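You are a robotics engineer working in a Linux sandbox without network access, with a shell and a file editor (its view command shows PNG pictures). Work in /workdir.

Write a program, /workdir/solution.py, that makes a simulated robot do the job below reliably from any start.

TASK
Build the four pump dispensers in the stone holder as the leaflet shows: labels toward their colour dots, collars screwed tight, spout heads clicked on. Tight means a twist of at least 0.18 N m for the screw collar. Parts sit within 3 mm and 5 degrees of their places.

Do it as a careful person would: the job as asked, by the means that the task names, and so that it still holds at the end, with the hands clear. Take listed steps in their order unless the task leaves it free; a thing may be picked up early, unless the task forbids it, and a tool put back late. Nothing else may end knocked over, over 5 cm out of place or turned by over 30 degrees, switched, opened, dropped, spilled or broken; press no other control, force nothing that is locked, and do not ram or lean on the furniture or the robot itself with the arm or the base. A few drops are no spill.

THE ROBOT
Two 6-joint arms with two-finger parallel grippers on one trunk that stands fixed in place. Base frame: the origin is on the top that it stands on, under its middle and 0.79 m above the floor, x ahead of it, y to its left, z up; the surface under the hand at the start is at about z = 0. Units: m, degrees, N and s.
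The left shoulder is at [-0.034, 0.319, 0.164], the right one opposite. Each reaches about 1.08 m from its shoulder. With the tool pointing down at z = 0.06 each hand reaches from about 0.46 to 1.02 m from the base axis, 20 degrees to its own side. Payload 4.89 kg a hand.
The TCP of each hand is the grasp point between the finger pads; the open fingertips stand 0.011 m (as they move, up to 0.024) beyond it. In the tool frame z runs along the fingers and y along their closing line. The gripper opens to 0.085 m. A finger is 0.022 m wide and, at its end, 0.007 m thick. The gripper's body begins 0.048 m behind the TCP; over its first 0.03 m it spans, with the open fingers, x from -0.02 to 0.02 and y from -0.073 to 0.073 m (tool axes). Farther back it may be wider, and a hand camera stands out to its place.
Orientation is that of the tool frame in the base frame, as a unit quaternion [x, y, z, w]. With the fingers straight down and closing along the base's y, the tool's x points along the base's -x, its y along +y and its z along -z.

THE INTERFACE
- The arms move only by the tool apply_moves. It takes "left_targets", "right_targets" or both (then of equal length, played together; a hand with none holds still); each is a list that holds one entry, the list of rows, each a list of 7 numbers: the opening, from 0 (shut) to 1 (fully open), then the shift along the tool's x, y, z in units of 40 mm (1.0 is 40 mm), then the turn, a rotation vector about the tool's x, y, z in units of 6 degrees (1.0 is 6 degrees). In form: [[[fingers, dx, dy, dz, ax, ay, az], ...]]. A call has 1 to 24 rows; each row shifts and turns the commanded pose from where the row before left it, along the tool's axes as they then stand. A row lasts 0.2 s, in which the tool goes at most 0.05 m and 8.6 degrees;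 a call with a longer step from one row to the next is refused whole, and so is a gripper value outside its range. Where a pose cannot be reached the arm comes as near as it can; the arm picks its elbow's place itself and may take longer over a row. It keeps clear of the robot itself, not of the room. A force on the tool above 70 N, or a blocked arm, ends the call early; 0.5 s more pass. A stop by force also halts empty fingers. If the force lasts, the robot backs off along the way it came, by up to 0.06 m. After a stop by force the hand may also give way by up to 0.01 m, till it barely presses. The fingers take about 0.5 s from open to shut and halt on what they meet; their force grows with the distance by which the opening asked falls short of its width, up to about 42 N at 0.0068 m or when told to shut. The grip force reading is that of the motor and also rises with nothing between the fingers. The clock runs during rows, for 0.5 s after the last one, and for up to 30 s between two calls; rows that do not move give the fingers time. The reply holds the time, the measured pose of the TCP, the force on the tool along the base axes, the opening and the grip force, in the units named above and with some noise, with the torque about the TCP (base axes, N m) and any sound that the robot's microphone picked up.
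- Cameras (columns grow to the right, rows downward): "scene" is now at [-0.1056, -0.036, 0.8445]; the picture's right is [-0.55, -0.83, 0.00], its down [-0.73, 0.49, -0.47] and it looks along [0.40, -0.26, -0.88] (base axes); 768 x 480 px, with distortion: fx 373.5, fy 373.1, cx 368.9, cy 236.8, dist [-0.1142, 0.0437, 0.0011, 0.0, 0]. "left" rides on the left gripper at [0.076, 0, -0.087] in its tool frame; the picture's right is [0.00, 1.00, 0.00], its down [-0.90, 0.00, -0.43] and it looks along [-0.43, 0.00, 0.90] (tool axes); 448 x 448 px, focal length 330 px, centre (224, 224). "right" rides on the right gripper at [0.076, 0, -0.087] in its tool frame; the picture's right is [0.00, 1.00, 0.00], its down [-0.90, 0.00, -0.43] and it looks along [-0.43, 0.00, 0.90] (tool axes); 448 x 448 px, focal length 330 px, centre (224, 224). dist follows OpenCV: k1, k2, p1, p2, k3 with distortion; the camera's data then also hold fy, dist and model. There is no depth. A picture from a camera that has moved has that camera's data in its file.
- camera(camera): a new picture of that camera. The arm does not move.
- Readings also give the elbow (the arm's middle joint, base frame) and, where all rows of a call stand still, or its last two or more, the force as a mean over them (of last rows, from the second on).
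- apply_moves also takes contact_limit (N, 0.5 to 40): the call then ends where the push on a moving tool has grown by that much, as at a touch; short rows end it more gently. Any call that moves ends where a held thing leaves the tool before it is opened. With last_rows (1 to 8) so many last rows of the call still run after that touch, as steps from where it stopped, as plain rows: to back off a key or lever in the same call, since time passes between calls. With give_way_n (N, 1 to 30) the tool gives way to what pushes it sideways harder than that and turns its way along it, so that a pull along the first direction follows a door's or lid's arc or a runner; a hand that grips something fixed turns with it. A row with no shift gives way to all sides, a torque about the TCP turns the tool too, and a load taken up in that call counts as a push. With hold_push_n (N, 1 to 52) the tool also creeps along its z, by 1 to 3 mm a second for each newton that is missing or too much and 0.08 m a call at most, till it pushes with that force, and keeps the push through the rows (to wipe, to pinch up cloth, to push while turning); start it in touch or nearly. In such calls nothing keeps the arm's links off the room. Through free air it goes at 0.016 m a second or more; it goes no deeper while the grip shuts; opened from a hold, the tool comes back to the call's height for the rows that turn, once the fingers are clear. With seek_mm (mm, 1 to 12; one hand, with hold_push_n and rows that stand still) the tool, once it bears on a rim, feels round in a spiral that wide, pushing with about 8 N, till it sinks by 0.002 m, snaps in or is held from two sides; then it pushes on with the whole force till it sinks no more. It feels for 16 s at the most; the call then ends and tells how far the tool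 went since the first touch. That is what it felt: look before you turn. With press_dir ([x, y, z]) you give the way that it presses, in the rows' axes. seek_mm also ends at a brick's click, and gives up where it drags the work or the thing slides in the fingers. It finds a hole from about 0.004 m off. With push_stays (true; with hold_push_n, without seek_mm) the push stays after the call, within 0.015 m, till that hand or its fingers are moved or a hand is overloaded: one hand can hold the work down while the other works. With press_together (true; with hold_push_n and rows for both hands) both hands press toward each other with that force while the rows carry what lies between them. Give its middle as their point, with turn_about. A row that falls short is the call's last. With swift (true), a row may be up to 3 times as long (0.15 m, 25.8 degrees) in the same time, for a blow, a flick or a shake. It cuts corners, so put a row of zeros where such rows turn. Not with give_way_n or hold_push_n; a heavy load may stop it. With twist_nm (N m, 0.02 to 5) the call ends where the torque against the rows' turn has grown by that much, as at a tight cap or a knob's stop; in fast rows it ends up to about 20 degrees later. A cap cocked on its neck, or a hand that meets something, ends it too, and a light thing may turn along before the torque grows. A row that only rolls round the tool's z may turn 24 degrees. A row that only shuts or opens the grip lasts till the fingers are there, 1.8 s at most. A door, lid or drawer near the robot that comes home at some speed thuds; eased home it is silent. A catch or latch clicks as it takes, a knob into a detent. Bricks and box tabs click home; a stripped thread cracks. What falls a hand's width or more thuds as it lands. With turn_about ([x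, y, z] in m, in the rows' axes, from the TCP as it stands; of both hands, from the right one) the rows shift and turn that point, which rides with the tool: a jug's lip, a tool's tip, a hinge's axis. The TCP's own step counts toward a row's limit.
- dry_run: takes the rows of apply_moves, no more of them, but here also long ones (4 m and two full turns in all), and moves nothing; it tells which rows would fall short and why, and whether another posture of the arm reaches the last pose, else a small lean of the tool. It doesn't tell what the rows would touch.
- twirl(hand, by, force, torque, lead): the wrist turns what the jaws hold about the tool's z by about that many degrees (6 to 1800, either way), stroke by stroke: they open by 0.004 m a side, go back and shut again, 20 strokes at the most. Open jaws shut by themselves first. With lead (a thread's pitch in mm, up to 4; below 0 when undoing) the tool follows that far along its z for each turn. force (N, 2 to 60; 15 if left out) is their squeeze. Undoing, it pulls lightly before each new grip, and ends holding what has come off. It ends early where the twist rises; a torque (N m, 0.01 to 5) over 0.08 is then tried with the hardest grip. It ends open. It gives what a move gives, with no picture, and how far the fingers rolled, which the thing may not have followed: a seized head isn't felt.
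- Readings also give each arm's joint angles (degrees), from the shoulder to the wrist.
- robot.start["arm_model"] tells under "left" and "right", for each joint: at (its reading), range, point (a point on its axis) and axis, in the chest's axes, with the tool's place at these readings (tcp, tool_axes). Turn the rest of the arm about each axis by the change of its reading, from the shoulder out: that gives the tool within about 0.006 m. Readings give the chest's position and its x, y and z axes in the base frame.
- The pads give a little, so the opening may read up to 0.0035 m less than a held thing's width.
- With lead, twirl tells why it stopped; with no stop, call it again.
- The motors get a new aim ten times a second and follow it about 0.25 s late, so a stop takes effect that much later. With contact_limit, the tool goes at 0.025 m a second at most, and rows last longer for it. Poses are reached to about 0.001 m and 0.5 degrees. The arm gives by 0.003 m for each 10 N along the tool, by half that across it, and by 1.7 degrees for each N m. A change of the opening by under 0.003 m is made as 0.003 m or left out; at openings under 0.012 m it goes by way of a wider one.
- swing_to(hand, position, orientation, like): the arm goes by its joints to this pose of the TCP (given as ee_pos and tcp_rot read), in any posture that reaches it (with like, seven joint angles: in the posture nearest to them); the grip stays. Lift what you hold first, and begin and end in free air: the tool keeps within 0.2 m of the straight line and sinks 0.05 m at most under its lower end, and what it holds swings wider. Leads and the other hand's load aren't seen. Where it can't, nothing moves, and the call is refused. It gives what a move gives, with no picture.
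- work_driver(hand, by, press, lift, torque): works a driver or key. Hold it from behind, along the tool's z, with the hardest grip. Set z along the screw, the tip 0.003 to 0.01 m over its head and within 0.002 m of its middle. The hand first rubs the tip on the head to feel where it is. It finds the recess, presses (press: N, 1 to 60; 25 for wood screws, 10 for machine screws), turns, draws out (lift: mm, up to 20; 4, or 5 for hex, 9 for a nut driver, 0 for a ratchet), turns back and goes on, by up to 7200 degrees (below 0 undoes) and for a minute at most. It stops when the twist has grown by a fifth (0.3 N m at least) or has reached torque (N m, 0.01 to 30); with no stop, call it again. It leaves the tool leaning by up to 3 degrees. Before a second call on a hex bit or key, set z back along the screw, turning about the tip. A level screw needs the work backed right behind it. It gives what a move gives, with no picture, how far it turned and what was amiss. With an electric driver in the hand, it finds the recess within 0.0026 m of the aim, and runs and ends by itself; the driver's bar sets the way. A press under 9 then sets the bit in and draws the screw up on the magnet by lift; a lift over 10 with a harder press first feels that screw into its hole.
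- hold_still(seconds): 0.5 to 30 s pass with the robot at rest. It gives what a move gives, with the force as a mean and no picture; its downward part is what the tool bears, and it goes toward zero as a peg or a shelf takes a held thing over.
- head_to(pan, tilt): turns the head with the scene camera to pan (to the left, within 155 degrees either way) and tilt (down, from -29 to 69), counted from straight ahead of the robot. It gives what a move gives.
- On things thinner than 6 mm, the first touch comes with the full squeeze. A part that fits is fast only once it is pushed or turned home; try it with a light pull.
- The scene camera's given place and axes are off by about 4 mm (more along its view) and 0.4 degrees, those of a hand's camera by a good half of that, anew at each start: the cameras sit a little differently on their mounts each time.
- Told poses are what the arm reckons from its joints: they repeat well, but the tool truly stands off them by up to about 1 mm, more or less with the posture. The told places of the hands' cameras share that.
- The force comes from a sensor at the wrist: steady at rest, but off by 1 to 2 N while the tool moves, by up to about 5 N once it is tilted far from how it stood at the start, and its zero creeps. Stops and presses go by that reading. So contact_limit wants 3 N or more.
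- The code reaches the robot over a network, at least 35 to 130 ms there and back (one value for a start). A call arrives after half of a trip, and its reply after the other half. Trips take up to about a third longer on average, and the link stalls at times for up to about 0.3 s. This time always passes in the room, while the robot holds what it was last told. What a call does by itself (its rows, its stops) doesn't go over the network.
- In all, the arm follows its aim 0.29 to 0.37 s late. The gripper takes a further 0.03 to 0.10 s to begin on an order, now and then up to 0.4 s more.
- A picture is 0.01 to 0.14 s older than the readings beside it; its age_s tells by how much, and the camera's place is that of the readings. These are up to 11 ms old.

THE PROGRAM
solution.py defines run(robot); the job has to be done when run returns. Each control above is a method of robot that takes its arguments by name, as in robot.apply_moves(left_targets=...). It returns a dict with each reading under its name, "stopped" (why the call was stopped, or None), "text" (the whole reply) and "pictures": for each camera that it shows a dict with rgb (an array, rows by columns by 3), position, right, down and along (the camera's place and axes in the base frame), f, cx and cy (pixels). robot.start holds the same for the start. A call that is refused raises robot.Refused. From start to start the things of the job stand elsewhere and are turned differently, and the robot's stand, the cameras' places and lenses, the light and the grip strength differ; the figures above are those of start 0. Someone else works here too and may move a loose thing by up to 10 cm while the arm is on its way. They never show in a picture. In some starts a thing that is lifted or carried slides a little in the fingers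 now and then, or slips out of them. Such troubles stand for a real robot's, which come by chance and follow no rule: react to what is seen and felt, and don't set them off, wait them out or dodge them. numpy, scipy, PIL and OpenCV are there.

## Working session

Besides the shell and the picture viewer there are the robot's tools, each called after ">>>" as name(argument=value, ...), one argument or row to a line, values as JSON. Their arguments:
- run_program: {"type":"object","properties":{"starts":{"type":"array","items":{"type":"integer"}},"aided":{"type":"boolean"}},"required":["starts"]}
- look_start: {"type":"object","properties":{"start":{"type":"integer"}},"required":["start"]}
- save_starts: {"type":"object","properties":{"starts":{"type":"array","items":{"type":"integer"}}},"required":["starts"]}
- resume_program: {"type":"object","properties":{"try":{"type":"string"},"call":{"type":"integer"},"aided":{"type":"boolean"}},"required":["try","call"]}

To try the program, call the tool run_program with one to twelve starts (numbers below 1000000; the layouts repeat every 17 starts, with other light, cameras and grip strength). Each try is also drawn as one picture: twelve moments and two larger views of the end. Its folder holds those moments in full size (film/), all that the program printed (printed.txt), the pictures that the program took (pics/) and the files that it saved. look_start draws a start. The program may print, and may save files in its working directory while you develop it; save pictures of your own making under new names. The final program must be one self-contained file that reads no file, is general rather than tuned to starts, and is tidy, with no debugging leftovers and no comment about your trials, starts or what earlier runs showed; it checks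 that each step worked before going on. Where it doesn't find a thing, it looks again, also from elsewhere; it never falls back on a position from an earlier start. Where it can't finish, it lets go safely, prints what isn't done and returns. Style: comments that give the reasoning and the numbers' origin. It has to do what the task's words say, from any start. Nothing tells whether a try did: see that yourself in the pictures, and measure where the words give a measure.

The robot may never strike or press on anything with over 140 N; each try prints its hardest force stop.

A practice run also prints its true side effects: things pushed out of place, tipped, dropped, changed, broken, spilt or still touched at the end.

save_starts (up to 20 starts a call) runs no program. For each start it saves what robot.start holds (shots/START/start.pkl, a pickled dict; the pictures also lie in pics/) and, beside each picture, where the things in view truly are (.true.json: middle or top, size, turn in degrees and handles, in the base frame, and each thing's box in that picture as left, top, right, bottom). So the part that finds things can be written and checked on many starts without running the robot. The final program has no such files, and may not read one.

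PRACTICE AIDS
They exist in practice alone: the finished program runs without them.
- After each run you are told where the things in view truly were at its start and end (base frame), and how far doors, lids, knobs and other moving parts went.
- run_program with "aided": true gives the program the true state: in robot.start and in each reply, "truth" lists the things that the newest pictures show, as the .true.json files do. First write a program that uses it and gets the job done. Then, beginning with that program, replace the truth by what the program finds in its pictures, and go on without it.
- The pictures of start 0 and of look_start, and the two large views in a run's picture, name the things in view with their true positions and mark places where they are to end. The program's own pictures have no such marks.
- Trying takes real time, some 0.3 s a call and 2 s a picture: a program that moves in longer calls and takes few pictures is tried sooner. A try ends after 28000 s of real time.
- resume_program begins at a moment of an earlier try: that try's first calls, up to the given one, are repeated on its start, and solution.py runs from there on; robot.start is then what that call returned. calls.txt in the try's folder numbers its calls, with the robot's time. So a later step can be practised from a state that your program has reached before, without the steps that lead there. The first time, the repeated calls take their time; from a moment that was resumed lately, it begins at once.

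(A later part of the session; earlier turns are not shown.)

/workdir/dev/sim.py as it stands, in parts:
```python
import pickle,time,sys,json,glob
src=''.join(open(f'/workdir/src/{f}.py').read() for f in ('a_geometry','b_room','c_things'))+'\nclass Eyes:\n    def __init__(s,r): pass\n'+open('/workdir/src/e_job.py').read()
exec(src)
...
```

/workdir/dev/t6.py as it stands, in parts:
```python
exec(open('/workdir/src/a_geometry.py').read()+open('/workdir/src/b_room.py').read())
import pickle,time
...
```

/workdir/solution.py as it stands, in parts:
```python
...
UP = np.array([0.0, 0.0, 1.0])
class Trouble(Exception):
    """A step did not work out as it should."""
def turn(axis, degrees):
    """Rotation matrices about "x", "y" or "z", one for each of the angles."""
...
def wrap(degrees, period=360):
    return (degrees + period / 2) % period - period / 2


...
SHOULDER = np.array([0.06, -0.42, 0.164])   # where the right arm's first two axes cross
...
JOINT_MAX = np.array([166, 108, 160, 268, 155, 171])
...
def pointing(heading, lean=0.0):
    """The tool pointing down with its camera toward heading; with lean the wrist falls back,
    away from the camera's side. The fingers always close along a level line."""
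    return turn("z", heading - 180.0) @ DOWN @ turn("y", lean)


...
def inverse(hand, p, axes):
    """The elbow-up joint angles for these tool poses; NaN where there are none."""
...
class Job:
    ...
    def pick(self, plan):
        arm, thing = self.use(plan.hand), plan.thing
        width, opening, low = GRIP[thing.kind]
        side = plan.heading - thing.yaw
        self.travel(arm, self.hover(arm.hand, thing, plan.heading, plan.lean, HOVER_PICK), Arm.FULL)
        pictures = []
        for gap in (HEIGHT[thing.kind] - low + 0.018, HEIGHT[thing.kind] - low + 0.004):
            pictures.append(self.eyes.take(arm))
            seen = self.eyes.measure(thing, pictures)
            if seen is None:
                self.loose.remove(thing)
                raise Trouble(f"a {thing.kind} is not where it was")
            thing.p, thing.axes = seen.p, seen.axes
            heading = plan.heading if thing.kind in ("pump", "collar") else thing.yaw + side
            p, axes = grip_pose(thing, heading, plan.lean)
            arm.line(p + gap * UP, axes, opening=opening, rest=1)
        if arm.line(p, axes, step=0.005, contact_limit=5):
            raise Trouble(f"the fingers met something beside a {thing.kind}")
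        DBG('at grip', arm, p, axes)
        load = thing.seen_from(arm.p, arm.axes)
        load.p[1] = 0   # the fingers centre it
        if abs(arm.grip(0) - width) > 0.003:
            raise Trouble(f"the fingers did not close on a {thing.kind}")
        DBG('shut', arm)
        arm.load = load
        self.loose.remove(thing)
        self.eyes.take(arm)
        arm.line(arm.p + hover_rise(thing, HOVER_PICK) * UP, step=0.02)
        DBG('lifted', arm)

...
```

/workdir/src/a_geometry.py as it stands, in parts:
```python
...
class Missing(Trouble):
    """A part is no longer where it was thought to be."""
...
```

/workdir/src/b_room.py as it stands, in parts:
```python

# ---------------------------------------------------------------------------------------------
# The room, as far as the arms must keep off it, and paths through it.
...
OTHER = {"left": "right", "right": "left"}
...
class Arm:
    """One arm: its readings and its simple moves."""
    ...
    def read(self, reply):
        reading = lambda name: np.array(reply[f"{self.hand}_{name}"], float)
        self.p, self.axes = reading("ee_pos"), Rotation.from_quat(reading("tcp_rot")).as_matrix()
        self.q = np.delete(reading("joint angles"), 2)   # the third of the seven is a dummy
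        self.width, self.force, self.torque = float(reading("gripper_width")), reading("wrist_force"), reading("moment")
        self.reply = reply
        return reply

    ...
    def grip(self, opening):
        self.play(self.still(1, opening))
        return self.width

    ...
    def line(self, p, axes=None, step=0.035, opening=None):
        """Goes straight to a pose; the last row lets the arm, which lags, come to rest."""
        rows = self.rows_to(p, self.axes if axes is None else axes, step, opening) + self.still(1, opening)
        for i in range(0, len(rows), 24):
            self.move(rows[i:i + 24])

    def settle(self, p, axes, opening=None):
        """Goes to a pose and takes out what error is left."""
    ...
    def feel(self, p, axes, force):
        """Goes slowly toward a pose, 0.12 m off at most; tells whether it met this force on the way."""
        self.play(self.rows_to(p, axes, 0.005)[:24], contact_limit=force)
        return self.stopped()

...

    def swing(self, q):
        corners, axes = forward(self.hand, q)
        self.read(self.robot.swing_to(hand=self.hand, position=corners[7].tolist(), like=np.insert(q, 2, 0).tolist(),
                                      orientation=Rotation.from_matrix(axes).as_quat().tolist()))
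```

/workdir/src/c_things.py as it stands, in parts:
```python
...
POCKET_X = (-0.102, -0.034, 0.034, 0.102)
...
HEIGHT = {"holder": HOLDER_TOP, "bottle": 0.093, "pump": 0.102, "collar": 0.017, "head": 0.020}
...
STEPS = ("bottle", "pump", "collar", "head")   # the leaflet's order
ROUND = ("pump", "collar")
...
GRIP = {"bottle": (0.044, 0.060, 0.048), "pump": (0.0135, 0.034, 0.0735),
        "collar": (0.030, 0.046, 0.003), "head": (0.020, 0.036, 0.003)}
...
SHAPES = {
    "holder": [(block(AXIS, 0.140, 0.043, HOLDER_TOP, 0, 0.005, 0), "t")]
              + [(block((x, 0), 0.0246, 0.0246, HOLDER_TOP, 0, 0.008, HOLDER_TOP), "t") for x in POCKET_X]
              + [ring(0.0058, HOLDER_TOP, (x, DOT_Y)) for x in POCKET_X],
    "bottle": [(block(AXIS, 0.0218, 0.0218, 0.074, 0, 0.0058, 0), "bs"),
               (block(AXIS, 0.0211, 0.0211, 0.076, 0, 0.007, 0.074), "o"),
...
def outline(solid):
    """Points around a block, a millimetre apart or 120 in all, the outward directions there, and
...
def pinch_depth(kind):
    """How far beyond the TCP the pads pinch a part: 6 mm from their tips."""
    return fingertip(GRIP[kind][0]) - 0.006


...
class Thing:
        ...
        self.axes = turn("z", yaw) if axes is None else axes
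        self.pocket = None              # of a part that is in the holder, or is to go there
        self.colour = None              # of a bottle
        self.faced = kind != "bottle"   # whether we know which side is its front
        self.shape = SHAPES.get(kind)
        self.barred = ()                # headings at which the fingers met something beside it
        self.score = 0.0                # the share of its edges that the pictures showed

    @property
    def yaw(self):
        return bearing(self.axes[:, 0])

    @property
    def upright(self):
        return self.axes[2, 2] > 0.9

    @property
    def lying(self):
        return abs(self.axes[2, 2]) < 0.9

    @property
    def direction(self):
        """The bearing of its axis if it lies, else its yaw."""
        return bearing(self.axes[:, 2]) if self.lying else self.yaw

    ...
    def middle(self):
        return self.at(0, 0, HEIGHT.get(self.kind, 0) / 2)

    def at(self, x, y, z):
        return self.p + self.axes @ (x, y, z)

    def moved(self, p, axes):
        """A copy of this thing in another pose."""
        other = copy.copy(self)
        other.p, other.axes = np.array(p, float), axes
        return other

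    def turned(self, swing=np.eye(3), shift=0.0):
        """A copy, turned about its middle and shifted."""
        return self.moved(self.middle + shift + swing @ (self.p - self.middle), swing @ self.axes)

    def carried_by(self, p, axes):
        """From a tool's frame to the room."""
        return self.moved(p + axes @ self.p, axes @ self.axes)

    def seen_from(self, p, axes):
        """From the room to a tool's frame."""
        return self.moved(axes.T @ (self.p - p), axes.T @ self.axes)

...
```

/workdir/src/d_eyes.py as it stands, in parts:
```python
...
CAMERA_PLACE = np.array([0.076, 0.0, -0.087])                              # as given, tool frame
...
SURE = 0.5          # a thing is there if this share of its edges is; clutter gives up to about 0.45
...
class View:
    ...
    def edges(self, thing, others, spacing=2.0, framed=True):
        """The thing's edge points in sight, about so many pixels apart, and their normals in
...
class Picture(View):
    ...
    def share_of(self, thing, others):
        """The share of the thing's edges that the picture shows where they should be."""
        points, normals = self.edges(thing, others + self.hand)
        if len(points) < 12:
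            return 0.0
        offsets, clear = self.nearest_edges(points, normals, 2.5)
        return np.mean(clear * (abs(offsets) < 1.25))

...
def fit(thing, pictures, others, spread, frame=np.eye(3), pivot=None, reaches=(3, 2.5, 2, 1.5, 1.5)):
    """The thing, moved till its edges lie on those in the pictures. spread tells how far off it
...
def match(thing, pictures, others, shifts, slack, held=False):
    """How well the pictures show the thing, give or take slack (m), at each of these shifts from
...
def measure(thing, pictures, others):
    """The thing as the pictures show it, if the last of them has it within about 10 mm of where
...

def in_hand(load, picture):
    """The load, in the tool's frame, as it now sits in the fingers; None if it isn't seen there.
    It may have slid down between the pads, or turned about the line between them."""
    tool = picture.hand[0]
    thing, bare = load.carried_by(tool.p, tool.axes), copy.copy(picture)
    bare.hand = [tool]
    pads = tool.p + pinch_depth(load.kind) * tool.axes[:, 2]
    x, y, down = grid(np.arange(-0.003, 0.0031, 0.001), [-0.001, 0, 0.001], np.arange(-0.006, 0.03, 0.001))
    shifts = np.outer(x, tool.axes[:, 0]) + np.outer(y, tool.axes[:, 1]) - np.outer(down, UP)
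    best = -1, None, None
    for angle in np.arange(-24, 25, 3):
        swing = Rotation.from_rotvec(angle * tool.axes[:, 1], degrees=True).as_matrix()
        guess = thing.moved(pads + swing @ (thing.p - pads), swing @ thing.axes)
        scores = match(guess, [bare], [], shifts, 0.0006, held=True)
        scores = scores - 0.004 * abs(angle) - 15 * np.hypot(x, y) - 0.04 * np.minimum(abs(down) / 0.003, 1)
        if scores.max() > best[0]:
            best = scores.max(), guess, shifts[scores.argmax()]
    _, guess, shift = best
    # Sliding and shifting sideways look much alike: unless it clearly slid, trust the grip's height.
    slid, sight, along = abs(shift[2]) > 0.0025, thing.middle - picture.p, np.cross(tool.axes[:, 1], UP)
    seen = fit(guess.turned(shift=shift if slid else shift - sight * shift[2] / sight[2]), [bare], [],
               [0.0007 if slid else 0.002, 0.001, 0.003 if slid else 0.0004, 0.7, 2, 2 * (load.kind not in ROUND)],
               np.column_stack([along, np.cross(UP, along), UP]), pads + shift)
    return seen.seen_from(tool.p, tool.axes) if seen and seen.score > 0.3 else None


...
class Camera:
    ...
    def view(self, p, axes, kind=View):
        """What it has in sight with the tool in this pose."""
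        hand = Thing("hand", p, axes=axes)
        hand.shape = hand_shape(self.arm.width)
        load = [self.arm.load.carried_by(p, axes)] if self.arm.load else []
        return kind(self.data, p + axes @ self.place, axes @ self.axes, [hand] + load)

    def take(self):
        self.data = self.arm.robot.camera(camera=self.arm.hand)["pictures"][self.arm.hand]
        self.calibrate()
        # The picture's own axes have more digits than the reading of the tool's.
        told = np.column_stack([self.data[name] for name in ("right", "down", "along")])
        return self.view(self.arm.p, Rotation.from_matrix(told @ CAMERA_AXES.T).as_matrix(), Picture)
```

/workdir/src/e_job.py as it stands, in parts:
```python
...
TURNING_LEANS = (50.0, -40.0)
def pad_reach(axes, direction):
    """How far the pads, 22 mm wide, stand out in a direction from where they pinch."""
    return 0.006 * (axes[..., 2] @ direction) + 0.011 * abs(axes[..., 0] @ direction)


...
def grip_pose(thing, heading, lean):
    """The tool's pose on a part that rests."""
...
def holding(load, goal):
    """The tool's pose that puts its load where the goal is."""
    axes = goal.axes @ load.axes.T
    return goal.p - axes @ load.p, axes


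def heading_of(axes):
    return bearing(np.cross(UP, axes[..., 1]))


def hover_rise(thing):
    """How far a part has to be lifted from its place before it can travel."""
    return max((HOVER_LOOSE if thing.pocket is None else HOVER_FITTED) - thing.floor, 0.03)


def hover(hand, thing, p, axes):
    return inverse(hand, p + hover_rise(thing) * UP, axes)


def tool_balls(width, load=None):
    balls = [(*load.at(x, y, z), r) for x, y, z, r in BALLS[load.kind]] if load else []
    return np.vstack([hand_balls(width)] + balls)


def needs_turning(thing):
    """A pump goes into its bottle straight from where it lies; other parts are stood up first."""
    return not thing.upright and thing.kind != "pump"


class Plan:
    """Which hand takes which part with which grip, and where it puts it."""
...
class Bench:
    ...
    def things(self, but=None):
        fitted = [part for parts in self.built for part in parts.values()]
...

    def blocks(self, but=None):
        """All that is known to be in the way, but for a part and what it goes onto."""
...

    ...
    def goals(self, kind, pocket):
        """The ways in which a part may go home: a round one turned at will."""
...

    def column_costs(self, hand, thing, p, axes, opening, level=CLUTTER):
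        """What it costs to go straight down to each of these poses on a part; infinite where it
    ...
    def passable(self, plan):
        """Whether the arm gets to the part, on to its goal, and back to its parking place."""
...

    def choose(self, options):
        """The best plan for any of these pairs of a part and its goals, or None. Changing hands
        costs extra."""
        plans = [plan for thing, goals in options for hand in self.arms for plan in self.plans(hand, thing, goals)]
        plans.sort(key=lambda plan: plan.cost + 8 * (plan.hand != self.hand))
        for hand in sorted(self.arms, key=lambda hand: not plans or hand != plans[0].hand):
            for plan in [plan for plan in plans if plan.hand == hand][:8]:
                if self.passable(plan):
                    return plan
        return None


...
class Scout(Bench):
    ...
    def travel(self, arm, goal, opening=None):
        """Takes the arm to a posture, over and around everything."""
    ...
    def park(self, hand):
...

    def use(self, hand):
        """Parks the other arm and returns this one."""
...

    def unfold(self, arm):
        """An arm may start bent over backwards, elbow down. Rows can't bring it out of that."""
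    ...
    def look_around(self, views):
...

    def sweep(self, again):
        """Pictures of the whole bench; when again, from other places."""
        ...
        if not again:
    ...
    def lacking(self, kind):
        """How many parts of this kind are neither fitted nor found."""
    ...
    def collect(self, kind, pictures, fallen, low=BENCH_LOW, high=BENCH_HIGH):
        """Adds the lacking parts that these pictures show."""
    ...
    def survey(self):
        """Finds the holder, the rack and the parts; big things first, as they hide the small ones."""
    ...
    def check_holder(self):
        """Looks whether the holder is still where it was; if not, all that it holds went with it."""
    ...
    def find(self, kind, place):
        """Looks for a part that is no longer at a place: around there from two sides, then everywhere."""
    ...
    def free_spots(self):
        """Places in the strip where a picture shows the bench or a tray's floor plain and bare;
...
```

```bash
cd /workdir; python3 - <<'E'
def sub(path, a, b):
    s=open(path).read(); assert s.count(a)==1, (path,a); open(path,'w').write(s.replace(a,b))
C='/workdir/src/c_things.py'
sub(C,'''    @property
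    def floor(self):
        """The height of its lowest point."""
        corners = np.vstack([outline(b)[0] + z * UP for b, _ in SHAPES[self.kind] for z in b[7:]])
        return self.p[2] + (corners @ self.axes[2]).min()
''','''    @property
    def heights(self):
        corners = np.vstack([outline(b)[0] + z * UP for b, _ in SHAPES[self.kind] for z in b[7:]])
        return self.p[2] + corners @ self.axes[2]

    @property
    def floor(self):
        return self.heights.min()
''')
D='/workdir/src/d_eyes.py'
sub(D,'''def in_hand(load, picture):''','''def on_axis(part, picture, others):
    """A part that sits on a bottle's axis, at the height at which the picture shows it; or None."""
    shifts = np.outer(np.arange(-0.012, 0.0161, 0.001), UP)
    guess = part.turned(shift=shifts[match(part, [picture], others, shifts, 0.001).argmax()])
    seen = fit(guess, [picture], others, [0.0005, 0.0005, 0.003, 1, 1, 6 * (part.kind not in ROUND)], reaches=(4, 3, 2, 1.5, 1.5))
    return seen if seen and picture.share_of(seen, others) > SURE else None


def in_hand(load, picture):''')
E
cat > src/f_steps.py <<'E'


# ---------------------------------------------------------------------------------------------
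# The work itself.
# ---------------------------------------------------------------------------------------------
# For each part: what it is lined up with, how far over its place it meets that first (m), the push
# (N) at which it has arrived, and how far over its place it may then be. A collar stops on the
# thread 8.5 mm up, or at 14 mm on the pump's flange, from where it drops when let go. A head
# stops 8.5 mm up before it clicks; at 12.5 mm it has missed the stem.
FITTING = {"bottle": ((), 0.022, 8, 0.004), "pump": (("bottle",), 0.070, 5, 0.003),
           "collar": (("bottle", "pump"), 0.044, 4, 0.0155), "head": (("collar", "pump"), 0.0125, 4, 0.0105)}
UNSCREWED = 0.0085
PITCH = 3      # of the thread, mm
TWIST = 0.3    # N m: well over the 0.18 asked, as the wrist reads it to about 0.05
TRIES = 12     # for the four parts of one kind


class Job(Scout):
    def __init__(self, robot):
        super().__init__(robot)
        self.tight = [False] * len(POCKET_X)
        self.origin = None   # where the part in hand was taken from
        self.lost = None     # where a part went missing

    # ----- taking and setting down -----
    def pick(self, plan):
        arm, thing = self.use(plan.hand), plan.thing
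        side = plan.heading - thing.direction
        self.travel(arm, hover(arm.hand, thing, *holding(plan.load, thing)), Arm.FULL)
        pictures = []
        for gap in (0.018, 0.004):   # from the fingertips down to its top
            pictures.append(self.cameras[arm.hand].take())
            seen = measure(thing, pictures, self.things(thing))
            if seen:
                thing.p, thing.axes = seen.p, seen.axes
            elif len(pictures) > 1:   # from higher up, something may have hidden it
                self.loose.remove(thing)
                raise Missing(thing, f"a {thing.kind} is not where it was")
            p, axes = grip_pose(thing, thing.direction + side, plan.lean)
            pinch = p[2] + pinch_depth(thing.kind) * axes[2, 2]
            depth = thing.heights.max() - (pinch - pad_reach(axes, -UP))
            arm.settle(p + (depth + gap) * UP, axes, GRIP[thing.kind][1])
        if arm.feel(p, axes, 5):   # a finger is on a tray's rim: a higher grip will do if the pads get 4.5 mm
            arm.line(arm.p + 0.0015 * UP, axes)
            if thing.heights.max() - (pinch + arm.p[2] - p[2] + 0.006 / axes[2, 2]) < 0.0045:
                thing.barred += (thing.direction + side,)
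                raise Trouble(f"the fingers met something beside a {thing.kind}")
        self.loose.remove(thing)
        self.origin = thing
        self.close_on(arm, thing)
        arm.line(arm.p + hover_rise(thing) * UP, axes, step=0.02)

    def close_on(self, arm, thing):
        width, opening, _ = GRIP[thing.kind]
        if abs(arm.grip(0) - width) > 0.003:
            arm.grip(opening)
            raise Missing(thing, f"the fingers did not close on a {thing.kind}")
        arm.load = thing.seen_from(arm.p, arm.axes)
        arm.load.p[1] = 0   # the fingers centre it
        arm.load.shape, arm.load.barred = SHAPES[thing.kind], ()

    def let_go(self, arm, gap=0.010):
        """Opens the fingers by that much, and gives the part as it stays behind."""
        thing, arm.load = arm.load.carried_by(arm.p, arm.axes), None
        arm.grip(GRIP[thing.kind][0] + gap)
        return thing

    def touch_down(self, arm, goal):
        """Lowers the load till it stands; it may hang lower in the fingers than it was taken."""
        p, axes = holding(arm.load, goal)
        arm.line(p + 0.025 * UP, axes)
        if not arm.feel(p - 0.012 * UP, axes, 4):
            raise Trouble(f"a {goal.kind} finds nothing to stand on")

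    def set_down(self, arm, goal, turning=False):
        self.travel(arm, hover(arm.hand, goal, *holding(arm.load, goal)))
        self.touch_down(arm, goal)
        # A head that is held along its spout can only be laid on its top; the rest needs a new grip.
        while turning and not (goal := arm.load.carried_by(arm.p, arm.axes)).upright and (
                goal.lying or goal.kind != "head" or abs(arm.load.axes[1, 1]) < 0.7):
            self.quarter_turn(arm)
        thing = self.let_go(arm)
        thing.pocket = None
        self.loose.append(thing)
        arm.line(arm.p + hover_rise(thing) * UP)

    def quarter_turn(self, arm):
        """Tips a fallen part over onto its next face. While the hand swings back for it, the part
        lies on the bench between the loosened fingers, so that it can't roll off."""
        thing, heading = self.let_go(arm, 0.004), heading_of(arm.axes)
        ahead = turn("z", heading)[:, 0]
        if not thing.lying:   # upside down: a head goes onto its back, with the spout in the air
            face = thing.axes[:, 1] if thing.kind == "head" else ahead
        else:
            face = thing.axes[:, 2] * (1 if thing.kind == "head" and abs(thing.axes[2, 1]) < 0.7 else -1)
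        way = 1 if face @ ahead > 0 else -1
        first, second = (pointing(heading, lean) for lean in TURNING_LEANS[::way])
        tipped = thing.turned(second @ first.T)
        tipped.p[2] += thing.floor - tipped.floor
        # The pads stay 3 mm inside the face that is down now and the one that will be.
        pinch = thing.middle
        for direction, pose in ((-UP, thing), (way * ahead, tipped)):
            pinch = pinch - direction * max(0.003 + pad_reach(first, direction) - (pose.middle[2] - pose.floor), 0)
        arm.line(pinch - pinch_depth(thing.kind) * first[:, 2], first)
        self.close_on(arm, thing)
        arm.line(arm.p + (0.025 + HEIGHT[thing.kind] / 3) * UP, first)
        self.touch_down(arm, tipped)

    # ----- fitting -----
    def peek(self, arm, p, axes, seat, rank):
        """A picture from near this pose, with the load moved out of the line of sight to the seat;
        with rank, from the next best place."""
        camera, back = self.cameras[arm.hand], np.cross(axes[:, 1], UP)
        points = p + np.outer([0.035, 0.05, 0.02, 0, -0.03, -0.05], back)
        q = inverse(arm.hand, points, axes)
        free = self.room.leeway(arm.hand, q, tool_balls(arm.width, arm.load), self.blocks(), self.arms[OTHER[arm.hand]].q) > 0
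        free[3] = True   # the plan has seen to that one
        views = [camera.view(point, axes) for point in points]
        shown = [len(view.edges(seat, self.things(seat) + view.hand)[0]) + 1 for view in views]
        order = np.argsort(-(shown * np.linspace(1, 0.7, len(points)) * free))
        self.travel(arm, q[order[rank % free.sum()]])
        return camera.take()

    def remeasure(self, thing, picture):
        """Notes where the picture shows the holder or a fitted part; tells whether it does."""
        seen = measure(thing, [picture], self.things(thing))
        if seen:
            thing.p, thing.axes = seen.p, seen.axes
        return seen is not None

    def line_up(self, arm, goal, rank):
        """Measures the load and its seat in one picture, so that the arm's and the camera's errors
        cancel. Gives the goal as it truly lies."""
        seats = [self.built[goal.pocket][kind] for kind in FITTING[goal.kind][0]] or [self.holder]
        p, axes = holding(arm.load, goal)
        picture = self.peek(arm, p + hover_rise(goal) * UP, axes, seats[-1], rank)
        arm.load = in_hand(arm.load, picture) or arm.load
        picture.hand[1] = arm.load.carried_by(picture.hand[0].p, picture.hand[0].axes)
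        seen = [seat for seat in seats if self.remeasure(seat, picture)]
        if not seen:
            raise Trouble(f"the place for a {goal.kind} is not to be seen")
        home = self.home(goal.kind, goal.pocket)
        if goal.kind != "bottle":
            home.p[:2] = seen[-1].p[:2]
        return home.moved(home.p, goal.axes if goal.kind in ROUND else home.axes)

    def place(self, arm, goal, rank):
        _, entry, force, most = FITTING[goal.kind]
        goal = self.line_up(arm, goal, rank)
        p, axes = holding(arm.load, goal)
        arm.line(p + hover_rise(goal) * UP, axes)
        arm.settle(p + (entry + 0.005) * UP, axes)
        if not arm.feel(p - 0.007 * UP, axes, force) or arm.p[2] - p[2] > most:
            raise Trouble(f"a {goal.kind} does not go in")
        if goal.kind == "head":
            self.click_on(arm, p, axes)
        self.let_go(arm)
        arm.line(p + hover_rise(goal) * UP, axes)
        goal.p[2] += UNSCREWED * (goal.kind == "collar")
        self.built[goal.pocket][goal.kind] = goal
        rise = self.rise_of(goal, self.cameras[arm.hand].take())
        if rise is None or rise > 0.006 + UNSCREWED * (goal.kind == "collar"):
            del self.built[goal.pocket][goal.kind]
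            raise Missing(goal, f"a {goal.kind} did not stay in its place")

    def click_on(self, arm, p, axes):
        """Pushes a head down its stem till it snaps. The arm gives by 3 mm for each 10 N."""
        for force in (17, 30):
            arm.feel(np.append(arm.p[:2], p[2] - 0.0005 * force), axes, force)
            if "snap" in arm.reply["text"]:
                return
        raise Trouble("a head does not click on")

    def rise_of(self, part, picture):
        """How far over its final place the picture shows a fitted part, or None if it doesn't.
        From one side, higher and farther off look alike: the part is taken to be on its bottle's axis."""
        bottle = self.built[part.pocket]["bottle"]
        if not self.remeasure(bottle, picture):
            return None
        seen = on_axis(part.turned(shift=(bottle.p - part.p) * [1, 1, 0]), picture, self.things(part))
        return seen and seen.p[2] - self.home(part.kind, part.pocket).p[2]

    def screwing_plan(self, collar):
        """The hand and heading that leave the wrist free to roll by 90 degrees either way."""
        headings, plans = np.arange(0.0, 360, 10), []
        p, axes = grip_pose(collar, headings, 0 * headings)
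        for hand, arm in self.arms.items():
            costs, q = self.column_costs(hand, collar, p, axes, GRIP["collar"][1]), hover(hand, collar, p, axes)
            for i in np.flatnonzero(np.isfinite(costs)):
                free = next((n for n in range(9) if not np.isfinite(costs[i - n - 1] + costs[(i + n + 1) % len(costs)])), 9)
                stroke = min(10 * free, JOINT_MAX[5] - abs(q[i, 5]))
                cost = 2 * (90 - stroke) + 0.05 * abs(q[i] - arm.q).sum() + 20 * (hand != self.hand)
                plans.append(Plan(cost, hand, collar, headings[i], 0.0, collar))
        return self.best(plans)

    def tighten(self, pocket):
        collar = self.built[pocket]["collar"]
        plan = self.screwing_plan(collar)
        if plan is None:
            raise Trouble("no hand gets at a collar to screw it")
        arm, home = self.use(plan.hand), self.home("collar", pocket)
        self.travel(arm, hover(arm.hand, collar, *holding(plan.load, collar)), GRIP["collar"][1])
        rise = self.rise_of(collar, self.cameras[arm.hand].take())
        if rise is None:
            self.check_holder()
            raise Trouble("a collar is not to be seen on its bottle")
        collar.p = np.append(self.built[pocket]["bottle"].p[:2], home.p[2] + np.clip(rise, 0, UNSCREWED))
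        p, axes = grip_pose(collar, plan.heading, 0.0)
        arm.settle(p + 0.020 * UP, axes)
        if arm.feel(p, axes, 5):
            raise Trouble("the fingers met something beside a collar")
        # The whole thread takes three turns; a turn to spare lets the twist end it.
        arm.twirl(by=360 * (1000 * (collar.p[2] - home.p[2]) / PITCH + 1), force=15, torque=TWIST, lead=PITCH)
        resists = "rose to the torque" in arm.reply["text"]
        arm.line(np.append(arm.p[:2], p[2] + hover_rise(collar)))
        rise = self.rise_of(collar, self.cameras[arm.hand].take())
        if not resists or rise is None or rise > 0.003:
            raise Trouble("a collar is not screwed home yet")
        collar.p[2], self.tight[pocket] = home.p[2], True

    # ----- the order of things -----
    def open_pockets(self, kind):
        """The pockets that are ready for this kind of part. Those near the right arm's base come
        last, as what stands there is in the way of its shoulder."""
        ready = [k for k, parts in enumerate(self.built)
                 if len(parts) == STEPS.index(kind) and (kind != "head" or self.tight[k])]
        return sorted(ready, key=lambda k: -np.linalg.norm((self.home(kind, k).p - SHOULDER)[:2]))

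    def direct_options(self, kind):
        """Each part that can go straight home, with its goals, in batches by order of preference."""
        pockets = self.open_pockets(kind)
        parts = [t for t in self.loose if t.kind == kind and not needs_turning(t)]
        if kind != "bottle":
            return [[(part, self.goals(kind, k)) for part in parts] for k in pockets]
        unlike = np.reshape([np.linalg.norm(part.colour - self.dots[pockets], axis=1) for part in parts], (len(parts), len(pockets)))
        pairs = sorted(zip(*linear_sum_assignment(unlike)), key=lambda pair: pair[1])
        return [[(parts[i], self.goals(kind, pockets[k]))] for i, k in pairs]

    def spot_plan(self, thing, goals):
        """A plan that takes a part to a free spot: to be stood up there, or to be taken on from
        there to one of the goals."""
        for spot in self.free_spots()[:12]:
            there = thing.turned(shift=spot - np.append(thing.middle[:2], thing.floor))
            there.barred = ()
            poses = [there.turned(turn("z", yaw)) for yaw in range(0, 360, 15)]
            if not needs_turning(thing):
                self.loose.remove(thing)
                poses = [pose for pose in poses[::3] if any(self.plans(hand, pose, goals) for hand in self.arms)]
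                self.loose.append(thing)
            plan = poses and self.choose([(thing, poses)])
            if plan:
                return plan
        return None

    def fit_one(self, kind):
        """Brings one part home, or at least nearer to it."""
        if self.lacking(kind) and not any(t.kind == kind for t in self.loose):
            self.collect(kind, self.sweep(True), True)
        for bottle in [t for t in self.loose if t.upright and not t.faced]:
            self.face(bottle)
        plan = next(filter(None, map(self.choose, self.direct_options(kind))), None)
        for thing in [t for t in self.loose if t.kind == kind]:
            plan = plan or self.spot_plan(thing, self.goals(kind, self.open_pockets(kind)[0]))
        if plan is None:
            raise Trouble(f"no {kind} is to be had")
        self.pick(plan)
        arm = self.arms[plan.hand]
        if plan.goal.pocket is None:
            return self.set_down(arm, plan.goal, needs_turning(plan.thing))
        for rank in range(4):
            try:
                return self.place(arm, plan.goal, rank)
            except Trouble as trouble:
                if arm.load is None or rank == 3:
                    raise
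                print(f"Once more: {trouble}.")
                self.withdraw(arm)

    def withdraw(self, arm):
        """Straight up, out of whatever the hand is among."""
        rises = np.arange(0, 0.2, 0.01)
        leeway = self.room.leeway(arm.hand, inverse(arm.hand, arm.p + np.outer(rises, UP), arm.axes),
                                  tool_balls(arm.width, arm.load), self.blocks(), self.arms[OTHER[arm.hand]].q)
        arm.line(arm.p + rises[np.minimum(leeway, 0).argmax()] * UP, step=0.02)

    def tidy_up(self):
        """After trouble: gets the hand clear and empty, and looks for what has gone missing."""
        arm = self.arms[self.hand]
        self.withdraw(arm)
        if arm.load:
            self.set_down(arm, self.origin)
            self.check_holder()
        lost, self.lost = self.lost, None
        if lost and self.lacking(lost.kind):
            self.find(lost.kind, lost.middle)

    def keep_at(self, step, todo):
        """Runs the step on what is still to do, till nothing is or the tries are used up."""
        tidy = True
        for _ in range(TRIES):
            if not todo():
                break
            try:
                if not tidy:
                    self.tidy_up()
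                    tidy = True
                step()
            except (Trouble, self.robot.Refused) as trouble:
                print(f"Trouble: {trouble}.")
                self.lost, tidy = getattr(trouble, "thing", self.lost), False
        if not tidy:
            self.tidy_up()

    def untight(self):
        return [k for k, parts in enumerate(self.built) if "collar" in parts and not self.tight[k]]

    def build(self):
        self.park("left")
        self.unfold(self.arms["right"])
        self.survey()
        for kind in STEPS:
            self.keep_at(lambda: self.fit_one(kind), lambda: self.open_pockets(kind))
            self.keep_at(lambda: self.tighten(self.untight()[0]), self.untight)

    def finish(self):
        """Lets go of anything still held, parks the hands and says what is not done."""
        for arm in self.arms.values():
            try:
                if arm.load:
                    arm.feel(np.append(arm.p[:2], max(arm.p[2] - 0.12, 0)), arm.axes, 4)
                    self.let_go(arm)
                self.withdraw(arm)
                self.park(arm.hand)
            except (Trouble, self.robot.Refused) as trouble:
                print(f"The {arm.hand} arm stays where it is: {trouble}.")
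        undone = [f"no {kind} in place {k + 1}" for k, parts in enumerate(self.built) for kind in STEPS if kind not in parts]
        undone += [f"the collar in place {k + 1} is not tight" for k in self.untight()]
        print(f"Not done: {'; '.join(undone)}." if undone else "All four dispensers are built.")


def run(robot):
    job = Job(robot)
    try:
        job.build()
    except (Trouble, robot.Refused) as trouble:
        print(f"Giving up: {trouble}.")
    job.finish()
E
python3 - <<'E'
def sub(path, a, b):
    s=open(path).read(); assert s.count(a)==1, (path,a); open(path,'w').write(s.replace(a,b))
E_='/workdir/src/e_job.py'
s=open(E_).read()
i=s.index('    def choose(self, options):'); j=s.index('# -----------',i)
s=s[:i]+'''    def best(self, plans):
        """The cheapest plan that is passable, or None. Changing hands costs extra."""
        plans = sorted(plans, key=lambda plan: plan.cost + 8 * (plan.hand != self.hand))
        for hand in dict.fromkeys(plan.hand for plan in plans):
            for plan in [plan for plan in plans if plan.hand == hand][:8]:
                if self.passable(plan):
                    return plan
        return None

    def choose(self, options):
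        """The best plan for any of these pairs of a part and its goals, or None."""
        return self.best(plan for thing, goals in options for hand in self.arms for plan in self.plans(hand, thing, goals))


'''+s[j:]
open(E_,'w').write(s)
sub('/workdir/src/b_room.py','''    def swing(self, q):''','''    def twirl(self, **options):
        self.read(self.robot.twirl(hand=self.hand, **options))
        self.opening = self.width

    def swing(self, q):''')
E
cat > dev/trace.py <<'E'


# ===== development trace: not part of the final program =====
import pickle as _pickle, time as _time, inspect as _inspect
np.set_printoptions(precision=1, suppress=True, linewidth=220)
_LOG, _NAMES = [], {'stone holder': 'holder', 'square bottle': 'bottle', 'dip tube pump': 'pump', 'screw collar': 'collar', 'spout head': 'head'}
_S = {'job': None, 'truth': [], 't0': _time.time(), 'c0': _time.process_time()}
class _Robot:
    def __init__(s, robot): s.r = robot; s.start = robot.start; s.Refused = robot.Refused; s.calls = 0; s.time = 0
    def __getattr__(s, name):
        def call(**k):
            s.calls += 1
            d = getattr(s.r, name)(**k)
            s.time = d.get('time', s.time)
            if name == 'camera': _S['truth'] = d.get('truth', [])
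            else:
                extra = [l[:110] for l in d['text'].split('\n') if l and not l.startswith(('left_', 'right_', 'chest', 'head pan', 'time')) and 'joints allow' not in l and 'changed by as much' not in l]
                if extra: print('      #%d t%.0f %s %s' % (s.calls, s.time, name, extra))
            return d
        return call
def _tag(): return '#%d t%.0f' % (_S['job'].robot.calls, _S['job'].robot.time)
def _desc(t): return 'None' if t is None else '%s %s y%.0f%s' % (t.kind, t.p * 1e3, t.direction, '' if t.axes[2, 2] > 0.9995 else ' tilt%.0f' % np.degrees(np.arccos(np.clip(t.axes[2, 2], -1, 1))))
def _err(t):
    if t is None: return ''
    c = t.at(0, -0.010 * (t.kind == 'head'), HEIGHT[t.kind] / 2)
    T = [x for x in _S['truth'] if _NAMES.get(x['name']) == t.kind and np.linalg.norm(np.array(x['centre']) - c) < 0.03]
    if not T: return ' (no truth)' if _S['truth'] else ''
    x = min(T, key=lambda x: np.linalg.norm(np.array(x['centre']) - c))
    return ' ERR %s%s%s' % ((c - x['centre']) * 1e3, '' if t.kind in ROUND else ' %.0f' % wrap(t.yaw - x['yaw']), ' truetilt %d' % x['tilt'] if x['tilt'] else '')
def _state(t): return t and dict(kind=t.kind, p=t.p.copy(), axes=t.axes.copy(), pocket=t.pocket, shape=t.shape)
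def _wrap(owner, name, after=None, before=None):
    f = owner[name] if isinstance(owner, dict) else getattr(owner, name)
    def g(*a, **k):
        if before: before(*a, **k)
        t = _time.process_time(); r = f(*a, **k); _S['dt'] = _time.process_time() - t
        if after: after(r, *a, **k)
        return r
    if isinstance(owner, dict): owner[name] = g
    else: setattr(owner, name, g)
def _took(pic, cam):
    pic.n = len(_LOG); arm = cam.arm
    _LOG.append(dict(cam.data, truth=_S['truth'], hand=arm.hand, tcp=arm.p.copy(), axes=arm.axes.copy(), width=arm.width, q=arm.q.copy(), mount=(cam.place, cam.axes),
                     load=_state(arm.load), things=[_state(t) for t in _S['job'].things()], call=_S['job'].robot.calls, tag=_inspect.stack()[2].function))
_wrap(Camera, 'take', _took)
_G = globals()
_wrap(_G, 'measure', lambda r, t, P, O: print('    measure pic%s %s%s' % ([p.n for p in P], _desc(t) + ' -> NONE' if r is None else '%s moved %s %.0f sc %.2f' % (t.kind, (r.p - t.p) * 1e3, wrap(r.direction - t.direction), P[-1].share_of(r, O)), _err(r or t))))
_wrap(_G, 'on_axis', lambda r, t, P, O: print('    on_axis pic%d %s%s' % (P.n, _desc(t) + ' -> NONE' if r is None else '%s moved %s %.0f sc %.2f' % (t.kind, (r.p - t.p) * 1e3, wrap(r.direction - t.direction), P.share_of(r, O)), _err(r or t))))
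_wrap(_G, 'in_hand', lambda r, t, P: print('    in_hand pic%d %s%s' % (P.n, 'NONE' if r is None else 'moved %s turn %s sc %.2f' % (P.hand[0].axes @ (r.p - t.p) * 1e3, Rotation.from_matrix(r.axes @ t.axes.T).as_rotvec(degrees=True), r.score), _err((r or t).carried_by(P.hand[0].p, P.hand[0].axes)))))
_wrap(_G, 'search', lambda r, poses, P, *a: print('  search %s pic%s %.0fs' % (poses[0].kind, [p.n for p in P], _S['dt']), ''.join('\n      %s sc %.2f' % (_desc(t), t.score) for t in r)))
_wrap(_G, 'read_bottle', lambda r, b, P, O: print('    read', _desc(b), b.faced, None if b.colour is None else (b.colour * 100).astype(int)))
_wrap(_G, 'read_dots', lambda r, h, P, O: print('    dots', _desc(h), _err(h), None if r is None else (r * 100).astype(int).tolist()))
_wrap(Job, 'pick', before=lambda j, p: print('PICK', _tag(), p.hand, _desc(p.thing), 'heading %.0f lean %.0f cost %.0f ->' % (p.heading, p.lean, p.cost), p.goal.pocket, _desc(p.goal), 'cpu %.0f real %.0f' % (_time.process_time() - _S['c0'], _time.time() - _S['t0'])))
_wrap(Job, 'tighten', before=lambda j, k: print('TIGHTEN', _tag(), k))
_wrap(Job, 'screwing_plan', lambda p, j, c: print('    screw', p and (p.hand, p.heading, round(p.cost))))
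_wrap(Job, 'rise_of', lambda r, j, part, pic: print('    rise', part.kind, r and round(r * 1e3, 1)))
_wrap(Job, 'free_spots', lambda r, j: print('    spots', [(s[:2] * 1e3).astype(int).tolist() for s in r]))
_wrap(Job, 'tidy_up', before=lambda j: print('  TIDY', _tag(), j.arms[j.hand].p * 1e3))
_wrap(Job, 'quarter_turn', before=lambda j, a: print('  QUARTER', _tag()))
_wrap(Arm, 'feel', lambda r, a, p, axes, force: print('    feel %s %s off %s f %s w %.1f' % (_tag(), r, (a.p - p) * 1e3, a.force, a.width * 1e3)))
_run = run
def run(robot):
    init = Job.__init__
    def hook(j, r): _S['job'] = j; init(j, r); print('cameras', {h: (round(c.score, 2), (c.place - CAMERA_PLACE) * 1e3) for h, c in j.cameras.items()})
    Job.__init__ = hook
    try: _run(_Robot(robot))
    finally:
        _pickle.dump(_LOG, open('log.pkl', 'wb')); print('END', _tag(), 'cpu %.0f real %.0f' % (_time.process_time() - _S['c0'], _time.time() - _S['t0']))
E
cat > dev/mk.sh <<'E'
#!/bin/bash
# mk.sh [extra files]: builds solution.py from src plus the given development files
cd /workdir; cat src/[a-f]_*.py "$@" > solution.py; python3 -m py_compile solution.py && echo built
E
chmod +x dev/mk.sh
cat > dev/x_survey.py <<'E'

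def _survey_only(self):
    self.park("left"); self.unfold(self.arms["right"]); self.survey()
    for bottle in [t for t in self.loose if not t.faced]: self.face(bottle)
    self.look_around([((0.28, -0.6, 0), 0.35, None, 10, ["right"])])
    T = []
    for d in _LOG:
        T += [x for x in d['truth'] if x['name'] in _NAMES and not any(o['name'] == x['name'] and np.linalg.norm(np.subtract(o['centre'], x['centre'])) < 0.004 for o in T)]
    _S['truth'] = T
    print('TRUE', {k: sum(_NAMES[x['name']] == k for x in T) for k in _NAMES.values()})
    for t in self.loose + [self.holder]: print('  ', _desc(t), _err(t), 'sc %.2f' % t.score, '' if t.colour is None else np.linalg.norm(t.colour - self.dots, axis=1) * 100)
    _pickle.dump(dict(truth=T, things=[_state(t) for t in self.things()]), open('survey.pkl', 'wb'))
Job.build = _survey_only
Job.finish = lambda self: None
E
dev/mk.sh dev/trace.py dev/x_survey.py
```

```text
built
```

>>> run_program(
  starts=[7,14],
  aided=true,
)

```text
start 7: the program ran to its end; ended at 221 s after 57 calls; force stops 0; side effects: none; picture: runs/019_start7/film.png
truly, at the start (base frame, m): stone holder middle [0.299, -0.296, 0.016], turned 178.0 degrees; square bottle middle [0.417, -0.022, 0.053], turned -91.0 degrees; square bottle middle [0.341, 0.057, 0.053], turned -91.0 degrees; square bottle middle [0.418, 0.056, 0.053], turned -91.0 degrees; square bottle middle [0.34, -0.021, 0.053], turned -91.0 degrees; dip tube pump middle [0.404, -0.493, 0.06], turned -90.0 degrees; spout head middle [0.264, 0.077, 0.016], turned -25.0 degrees; spout head middle [0.206, -0.136, 0.01], turned -47.0 degrees; spout head middle [0.197, 0.047, 0.016], turned 163.0 degrees; screw collar middle [0.344, -0.419, 0.015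], turned 50.0 degrees; spout head middle [0.264, -0.029, 0.016], turned -28.0 degrees; flip lid middle [0.535, 0.002, 0.179], turned to -0.0 degrees (shut 0.0, open 150.0); bottle cap middle [0.561, -0.124, 0.15], turned -87.0 degrees; lotion bottle middle [0.535, 0.002, 0.087], turned -90.0 degrees; bottle cap middle [0.559, -0.243, 0.185], turned -88.0 degrees; powder bottle middle [0.561, -0.124, 0.074], turned -87.0 degrees
truly, at the end (base frame, m): stone holder middle [0.299, -0.296, 0.016], turned 178.0 degrees; square bottle middle [0.417, -0.022, 0.053], turned -91.0 degrees; square bottle middle [0.341, 0.057, 0.053], turned -91.0 degrees; square bottle middle [0.418, 0.056, 0.053], turned -91.0 degrees; square bottle middle [0.34, -0.021, 0.053], turned -91.0 degrees; dip tube pump middle [0.206, -0.493, 0.06], turned -90.0 degrees; dip tube pump middle [0.272, -0.493, 0.06], turned -90.0 degrees; dip tube pump middle [0.338, -0.493, 0.06], turned -90.0 degrees; dip tube pump middle [0.404, -0.493, 0.06], turned -90.0 degrees; screw collar middle [0.214, -0.451, 0.015], turned 92.0 degrees; spout head middle [0.264, 0.077, 0.016], turned -25.0 degrees; screw collar middle [0.272, -0.435, 0.015], turned -90.0 degrees; spout head middle [0.206, -0.136, 0.01], turned -47.0 degrees; screw collar middle [0.338, -0.547, 0.009], turned 79.0 degrees; spout head middle [0.197, 0.047, 0.016], turned 163.0 degrees; screw collar middle [0.344, -0.419, 0.015], turned 50.0 degrees
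truly, parts that move: flip lid turns from 0 (shut) to 150 (open) degrees: -0 at the start, -0 to -0 on the way, -0 at the end
5.1   4.7] y1 sc 0.69
      bottle [417.4 -22.8   7.6] y-1 sc 0.57
    read bottle [341.3  55.9   6. ] y-91 True [141  95 110]
    read bottle [340.3 -22.    6.3] y-91 True [ 39 135 131]
    read bottle [419.2  55.1   4.7] y-89 True [127  88  56]
    read bottle [417.4 -22.8   7.6] y-91 True [171 111  21]
  search pump pic[0, 1, 2, 3, 4] 3s 
      pump [ 272.4 -494.7    7.2] y0 sc 0.87
      pump [ 205.8 -494.3    7.6] y0 sc 0.85
      pump [ 338.7 -494.5    7.6] y0 sc 0.84
      pump [ 405.4 -494.7    7.1] y0 sc 0.67
  search collar pic[0, 1, 2, 3, 4] 4s 
      collar [ 343.4 -419.3    7.1] y0 sc 0.84
      collar [ 214.  -451.9    4.4] y0 sc 0.84
      collar [ 337.9 -548.4   -0.5] y0 sc 0.83
      collar [ 271.9 -435.6    6. ] y0 sc 0.80
  search head pic[0, 1, 2, 3, 4] 41s 
      head [ 213.1 -129.7    0.1] y-47 sc 0.87
      head [268.4 -20.3   5.8] y-28 sc 0.84
      head [193.8  36.3   5.8] y163 sc 0.83
    measure pic[5, 6] holder moved [-0.   0.9 -0. ] -0 sc 0.76 ERR [0.6 0.3 0. ] -0
    dots holder [ 299.6 -295.7    0. ] y178  ERR [0.6 0.3 0. ] -0 [[174, 113, 24], [139, 96, 111], [123, 91, 73], [69, 128, 127]]
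  search head pic[7, 8, 9, 10, 11, 12, 13] 76s 
  search head pic[14, 15, 16, 17, 18, 19, 20] 53s 
TRUE {'holder': 1, 'bottle': 4, 'pump': 4, 'collar': 4, 'head': 4}
   bottle [341.3  55.9   6. ] y-91  ERR [ 0.3 -1.1 -0.5] 0 sc 0.82 [93.8  2.2 41.4 80.6]
   bottle [340.3 -22.    6.3] y-91  ERR [ 0.3 -1.  -0.2] -0 sc 0.77 [173.4 108.9 110.6  30.8]
   bottle [419.2  55.1   4.7] y-89  ERR [ 1.2 -0.9 -1.8] 2 sc 0.69 [62.  56.2 17.4 99.7]
   bottle [417.4 -22.8   7.6] y-91  ERR [ 0.4 -0.8  1.1] -0 sc 0.57 [  4.6  96.8  73.9 147.9]
   pump [ 272.4 -494.7    7.2] y0  ERR [ 0.4 -1.7 -1.8] sc 0.87 
   pump [ 205.8 -494.3    7.6] y0  ERR [-0.2 -1.3 -1.4] sc 0.85 
   pump [ 338.7 -494.5    7.6] y0  ERR [ 0.7 -1.5 -1.4] sc 0.84 
   pump [ 405.4 -494.7    7.1] y0  ERR [ 1.4 -1.7 -1.9] sc 0.67 
   collar [ 343.4 -419.3    7.1] y0  ERR [-0.6 -0.3  0.6] sc 0.84 
   collar [ 214.  -451.9    4.4] y0  ERR [-0.  -0.9 -2.1] sc 0.84 
   collar [ 337.9 -548.4   -0.5] y0  ERR [-0.1 -1.4 -1. ] sc 0.83 
   collar [ 271.9 -435.6    6. ] y0  ERR [-0.1 -0.6 -0.5] sc 0.80 
   head [ 213.1 -129.7    0.1] y-47  ERR [-0.2 -0.5  0.1] -0 sc 0.87 
   head [268.4 -20.3   5.8] y-28  ERR [-0.2 -0.1 -0.2] 0 sc 0.84 
   head [193.8  36.3   5.8] y163  ERR [-0.3 -1.1 -0.2] -0 sc 0.83 
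   holder [ 299.6 -295.7    0. ] y178  ERR [0.6 0.3 0. ] -0 sc 0.76 
END #57 t221 cpu 216 real 370

start 14: the program ran to its end; ended at 243 s after 64 calls; force stops 0; side effects: none; picture: runs/019_start14/film.png
truly, at the start (base frame, m): stone holder middle [0.248, -0.248, 0.016], turned 14.0 degrees; square bottle middle [0.422, -0.074, 0.053], turned -90.0 degrees; square bottle middle [0.345, 0.004, 0.053], turned -90.0 degrees; square bottle middle [0.422, 0.004, 0.053], turned -90.0 degrees; square bottle middle [0.345, -0.074, 0.053], turned -90.0 degrees; dip tube pump middle [0.211, -0.552, 0.06], turned -87.0 degrees; dip tube pump middle [0.409, -0.541, 0.06], turned -87.0 degrees; spout head middle [0.271, 0.02, 0.016], turned -22.0 degrees; spout head middle [0.265, -0.074, 0.016], turned -90.0 degrees; screw collar middle [0.375, -0.475, 0.015], turned -15.0 degrees; spout head middle [0.19, 0.076, 0.01], turned 146.0 degrees; screw collar middle [0.424, -0.475, 0.015], turned 176.0 degrees; spout head middle [0.208, -0.055, 0.016], turned -70.0 degrees; flip lid middle [0.535, -0.048, 0.179], turned to -0.0 degrees (shut 0.0, open 150.0); bottle cap middle [0.561, -0.174, 0.15], turned -87.0 degrees; lotion bottle middle [0.535, -0.048, 0.087], turned -90.0 degrees
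truly, at the end (base frame, m): stone holder middle [0.248, -0.248, 0.016], turned 14.0 degrees; square bottle middle [0.422, -0.074, 0.053], turned -90.0 degrees; square bottle middle [0.345, 0.004, 0.053], turned -90.0 degrees; square bottle middle [0.422, 0.004, 0.053], turned -90.0 degrees; square bottle middle [0.345, -0.074, 0.053], turned -90.0 degrees; dip tube pump middle [0.211, -0.552, 0.06], turned -87.0 degrees; dip tube pump middle [0.277, -0.548, 0.06], turned -87.0 degrees; dip tube pump middle [0.343, -0.545, 0.06], turned -87.0 degrees; dip tube pump middle [0.409, -0.541, 0.06], turned -87.0 degrees; screw collar middle [0.209, -0.479, 0.015], turned -99.0 degrees; spout head middle [0.271, 0.02, 0.016], turned -22.0 degrees; screw collar middle [0.272, -0.505, 0.015], turned -8.0 degrees; spout head middle [0.265, -0.074, 0.016], turned -90.0 degrees; screw collar middle [0.375, -0.475, 0.015], turned -15.0 degrees; spout head middle [0.19, 0.076, 0.01], turned 146.0 degrees; screw collar middle [0.424, -0.475, 0.015], turned 176.0 degrees
truly, parts that move: flip lid turns from 0 (shut) to 150 (open) degrees: -0 at the start, -0 to -0 on the way, -0 at the end; spray bottle trigger turns from 0 (shut) to 20 (open) degrees: -0 at the start, -0 to -0 on the way, -0 at the end; wipes lid turns from 0 (shut) to 172 (open) degrees: 163.2 at the start, 163.2 to 163.2 on the way, 163.2 at the end
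210.7 -553.3   10.3] y0 sc 0.84
      pump [ 409.2 -542.9    9.8] y0 sc 0.66
  search collar pic[0, 1, 2, 3, 4] 3s 
      collar [ 375.7 -476.7    6.8] y0 sc 0.84
      collar [ 425.  -477.2    6.5] y0 sc 0.82
      collar [ 272.9 -506.8    6.1] y0 sc 0.78
      collar [ 209.3 -481.     5.6] y0 sc 0.71
  search head pic[0, 1, 2, 3, 4] 40s 
      head [184.8  67.5  -0.3] y145 sc 0.86
    measure pic[5, 6] holder moved [-0.6  0.1  0. ] 0 sc 0.71 ERR [ 0.2 -0.8  0. ] -0
    dots holder [ 248.2 -248.8    0. ] y14  ERR [ 0.2 -0.8  0. ] -0 [[180, 120, 31], [145, 104, 120], [136, 99, 68], [48, 144, 141]]
  search bottle pic[7, 8, 9, 10, 11, 12, 13] 36s 
      bottle [421.8   2.7   4.9] y0 sc 0.84
    read bottle [421.8   2.7   4.9] y0 False [133  95  67]
  search head pic[7, 8, 9, 10, 11, 12, 13] 56s 
      head [275.  -75.2   6.9] y-90 sc 0.80
      head [217.2 -52.2   6.5] y-70 sc 0.61
  search head pic[14, 15, 16, 17, 18, 19, 20] 44s 
    measure pic[21] bottle moved [0.4 0.8 1.1] 0 sc 0.82 ERR [ 0.1 -0.5 -0.5] 90
    read bottle [422.1   3.5   6. ] y0 False [127  91  69]
    measure pic[21, 22] bottle moved [0.8 1.1 0. ] -1 sc 0.80 ERR [ 0.9  0.6 -0.5] 89
    read bottle [422.9   4.6   6. ] y-91 True [131  94  66]
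TRUE {'holder': 1, 'bottle': 4, 'pump': 4, 'collar': 4, 'head': 4}
   bottle [345.5   2.8   7.3] y-89  ERR [ 0.5 -1.2  0.8] 1 sc 0.85 [ 96.2   1.6  52.2 109. ]
   bottle [423.1 -75.2   7.9] y-90  ERR [ 1.1 -1.2  1.4] 0 sc 0.74 [  4.6  99.2  62.  175.6]
   bottle [345.6 -75.2   7.7] y-89  ERR [ 0.6 -1.2  1.2] 1 sc 0.73 [174.6 108.6 122.8   3.9]
   pump [ 276.8 -550.1   10. ] y0  ERR [-0.2 -2.1  1. ] sc 0.86 
   pump [ 343.3 -546.9    9.3] y0  ERR [ 0.3 -1.9  0.3] sc 0.85 
   pump [ 210.7 -553.3   10.3] y0  ERR [-0.3 -1.3  1.3] sc 0.84 
   pump [ 409.2 -542.9    9.8] y0  ERR [ 0.2 -1.9  0.8] sc 0.66 
   collar [ 375.7 -476.7    6.8] y0  ERR [ 0.7 -1.7  0.3] sc 0.84 
   collar [ 425.  -477.2    6.5] y0  ERR [ 1.  -2.2 -0. ] sc 0.82 
   collar [ 272.9 -506.8    6.1] y0  ERR [ 0.9 -1.8 -0.4] sc 0.78 
   collar [ 209.3 -481.     5.6] y0  ERR [ 0.3 -2.  -0.9] sc 0.71 
   head [184.8  67.5  -0.3] y145  ERR [ 0.5 -0.2 -0.3] -1 sc 0.86 
   bottle [422.9   4.6   6. ] y-91  ERR [ 0.9  0.6 -0.5] -1 sc 0.84 [ 66.   56.7   7.1 123. ]
   head [275.  -75.2   6.9] y-90  ERR [ 0.  -1.2  0.9] 0 sc 0.80 
   head [217.2 -52.2   6.5] y-70  ERR [-0.2 -0.6  0.5] -0 sc 0.61 
   holder [ 248.2 -248.8    0. ] y14  ERR [ 0.2 -0.8  0. ] -0 sc 0.68 
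END #64 t243 cpu 219 real 392
```

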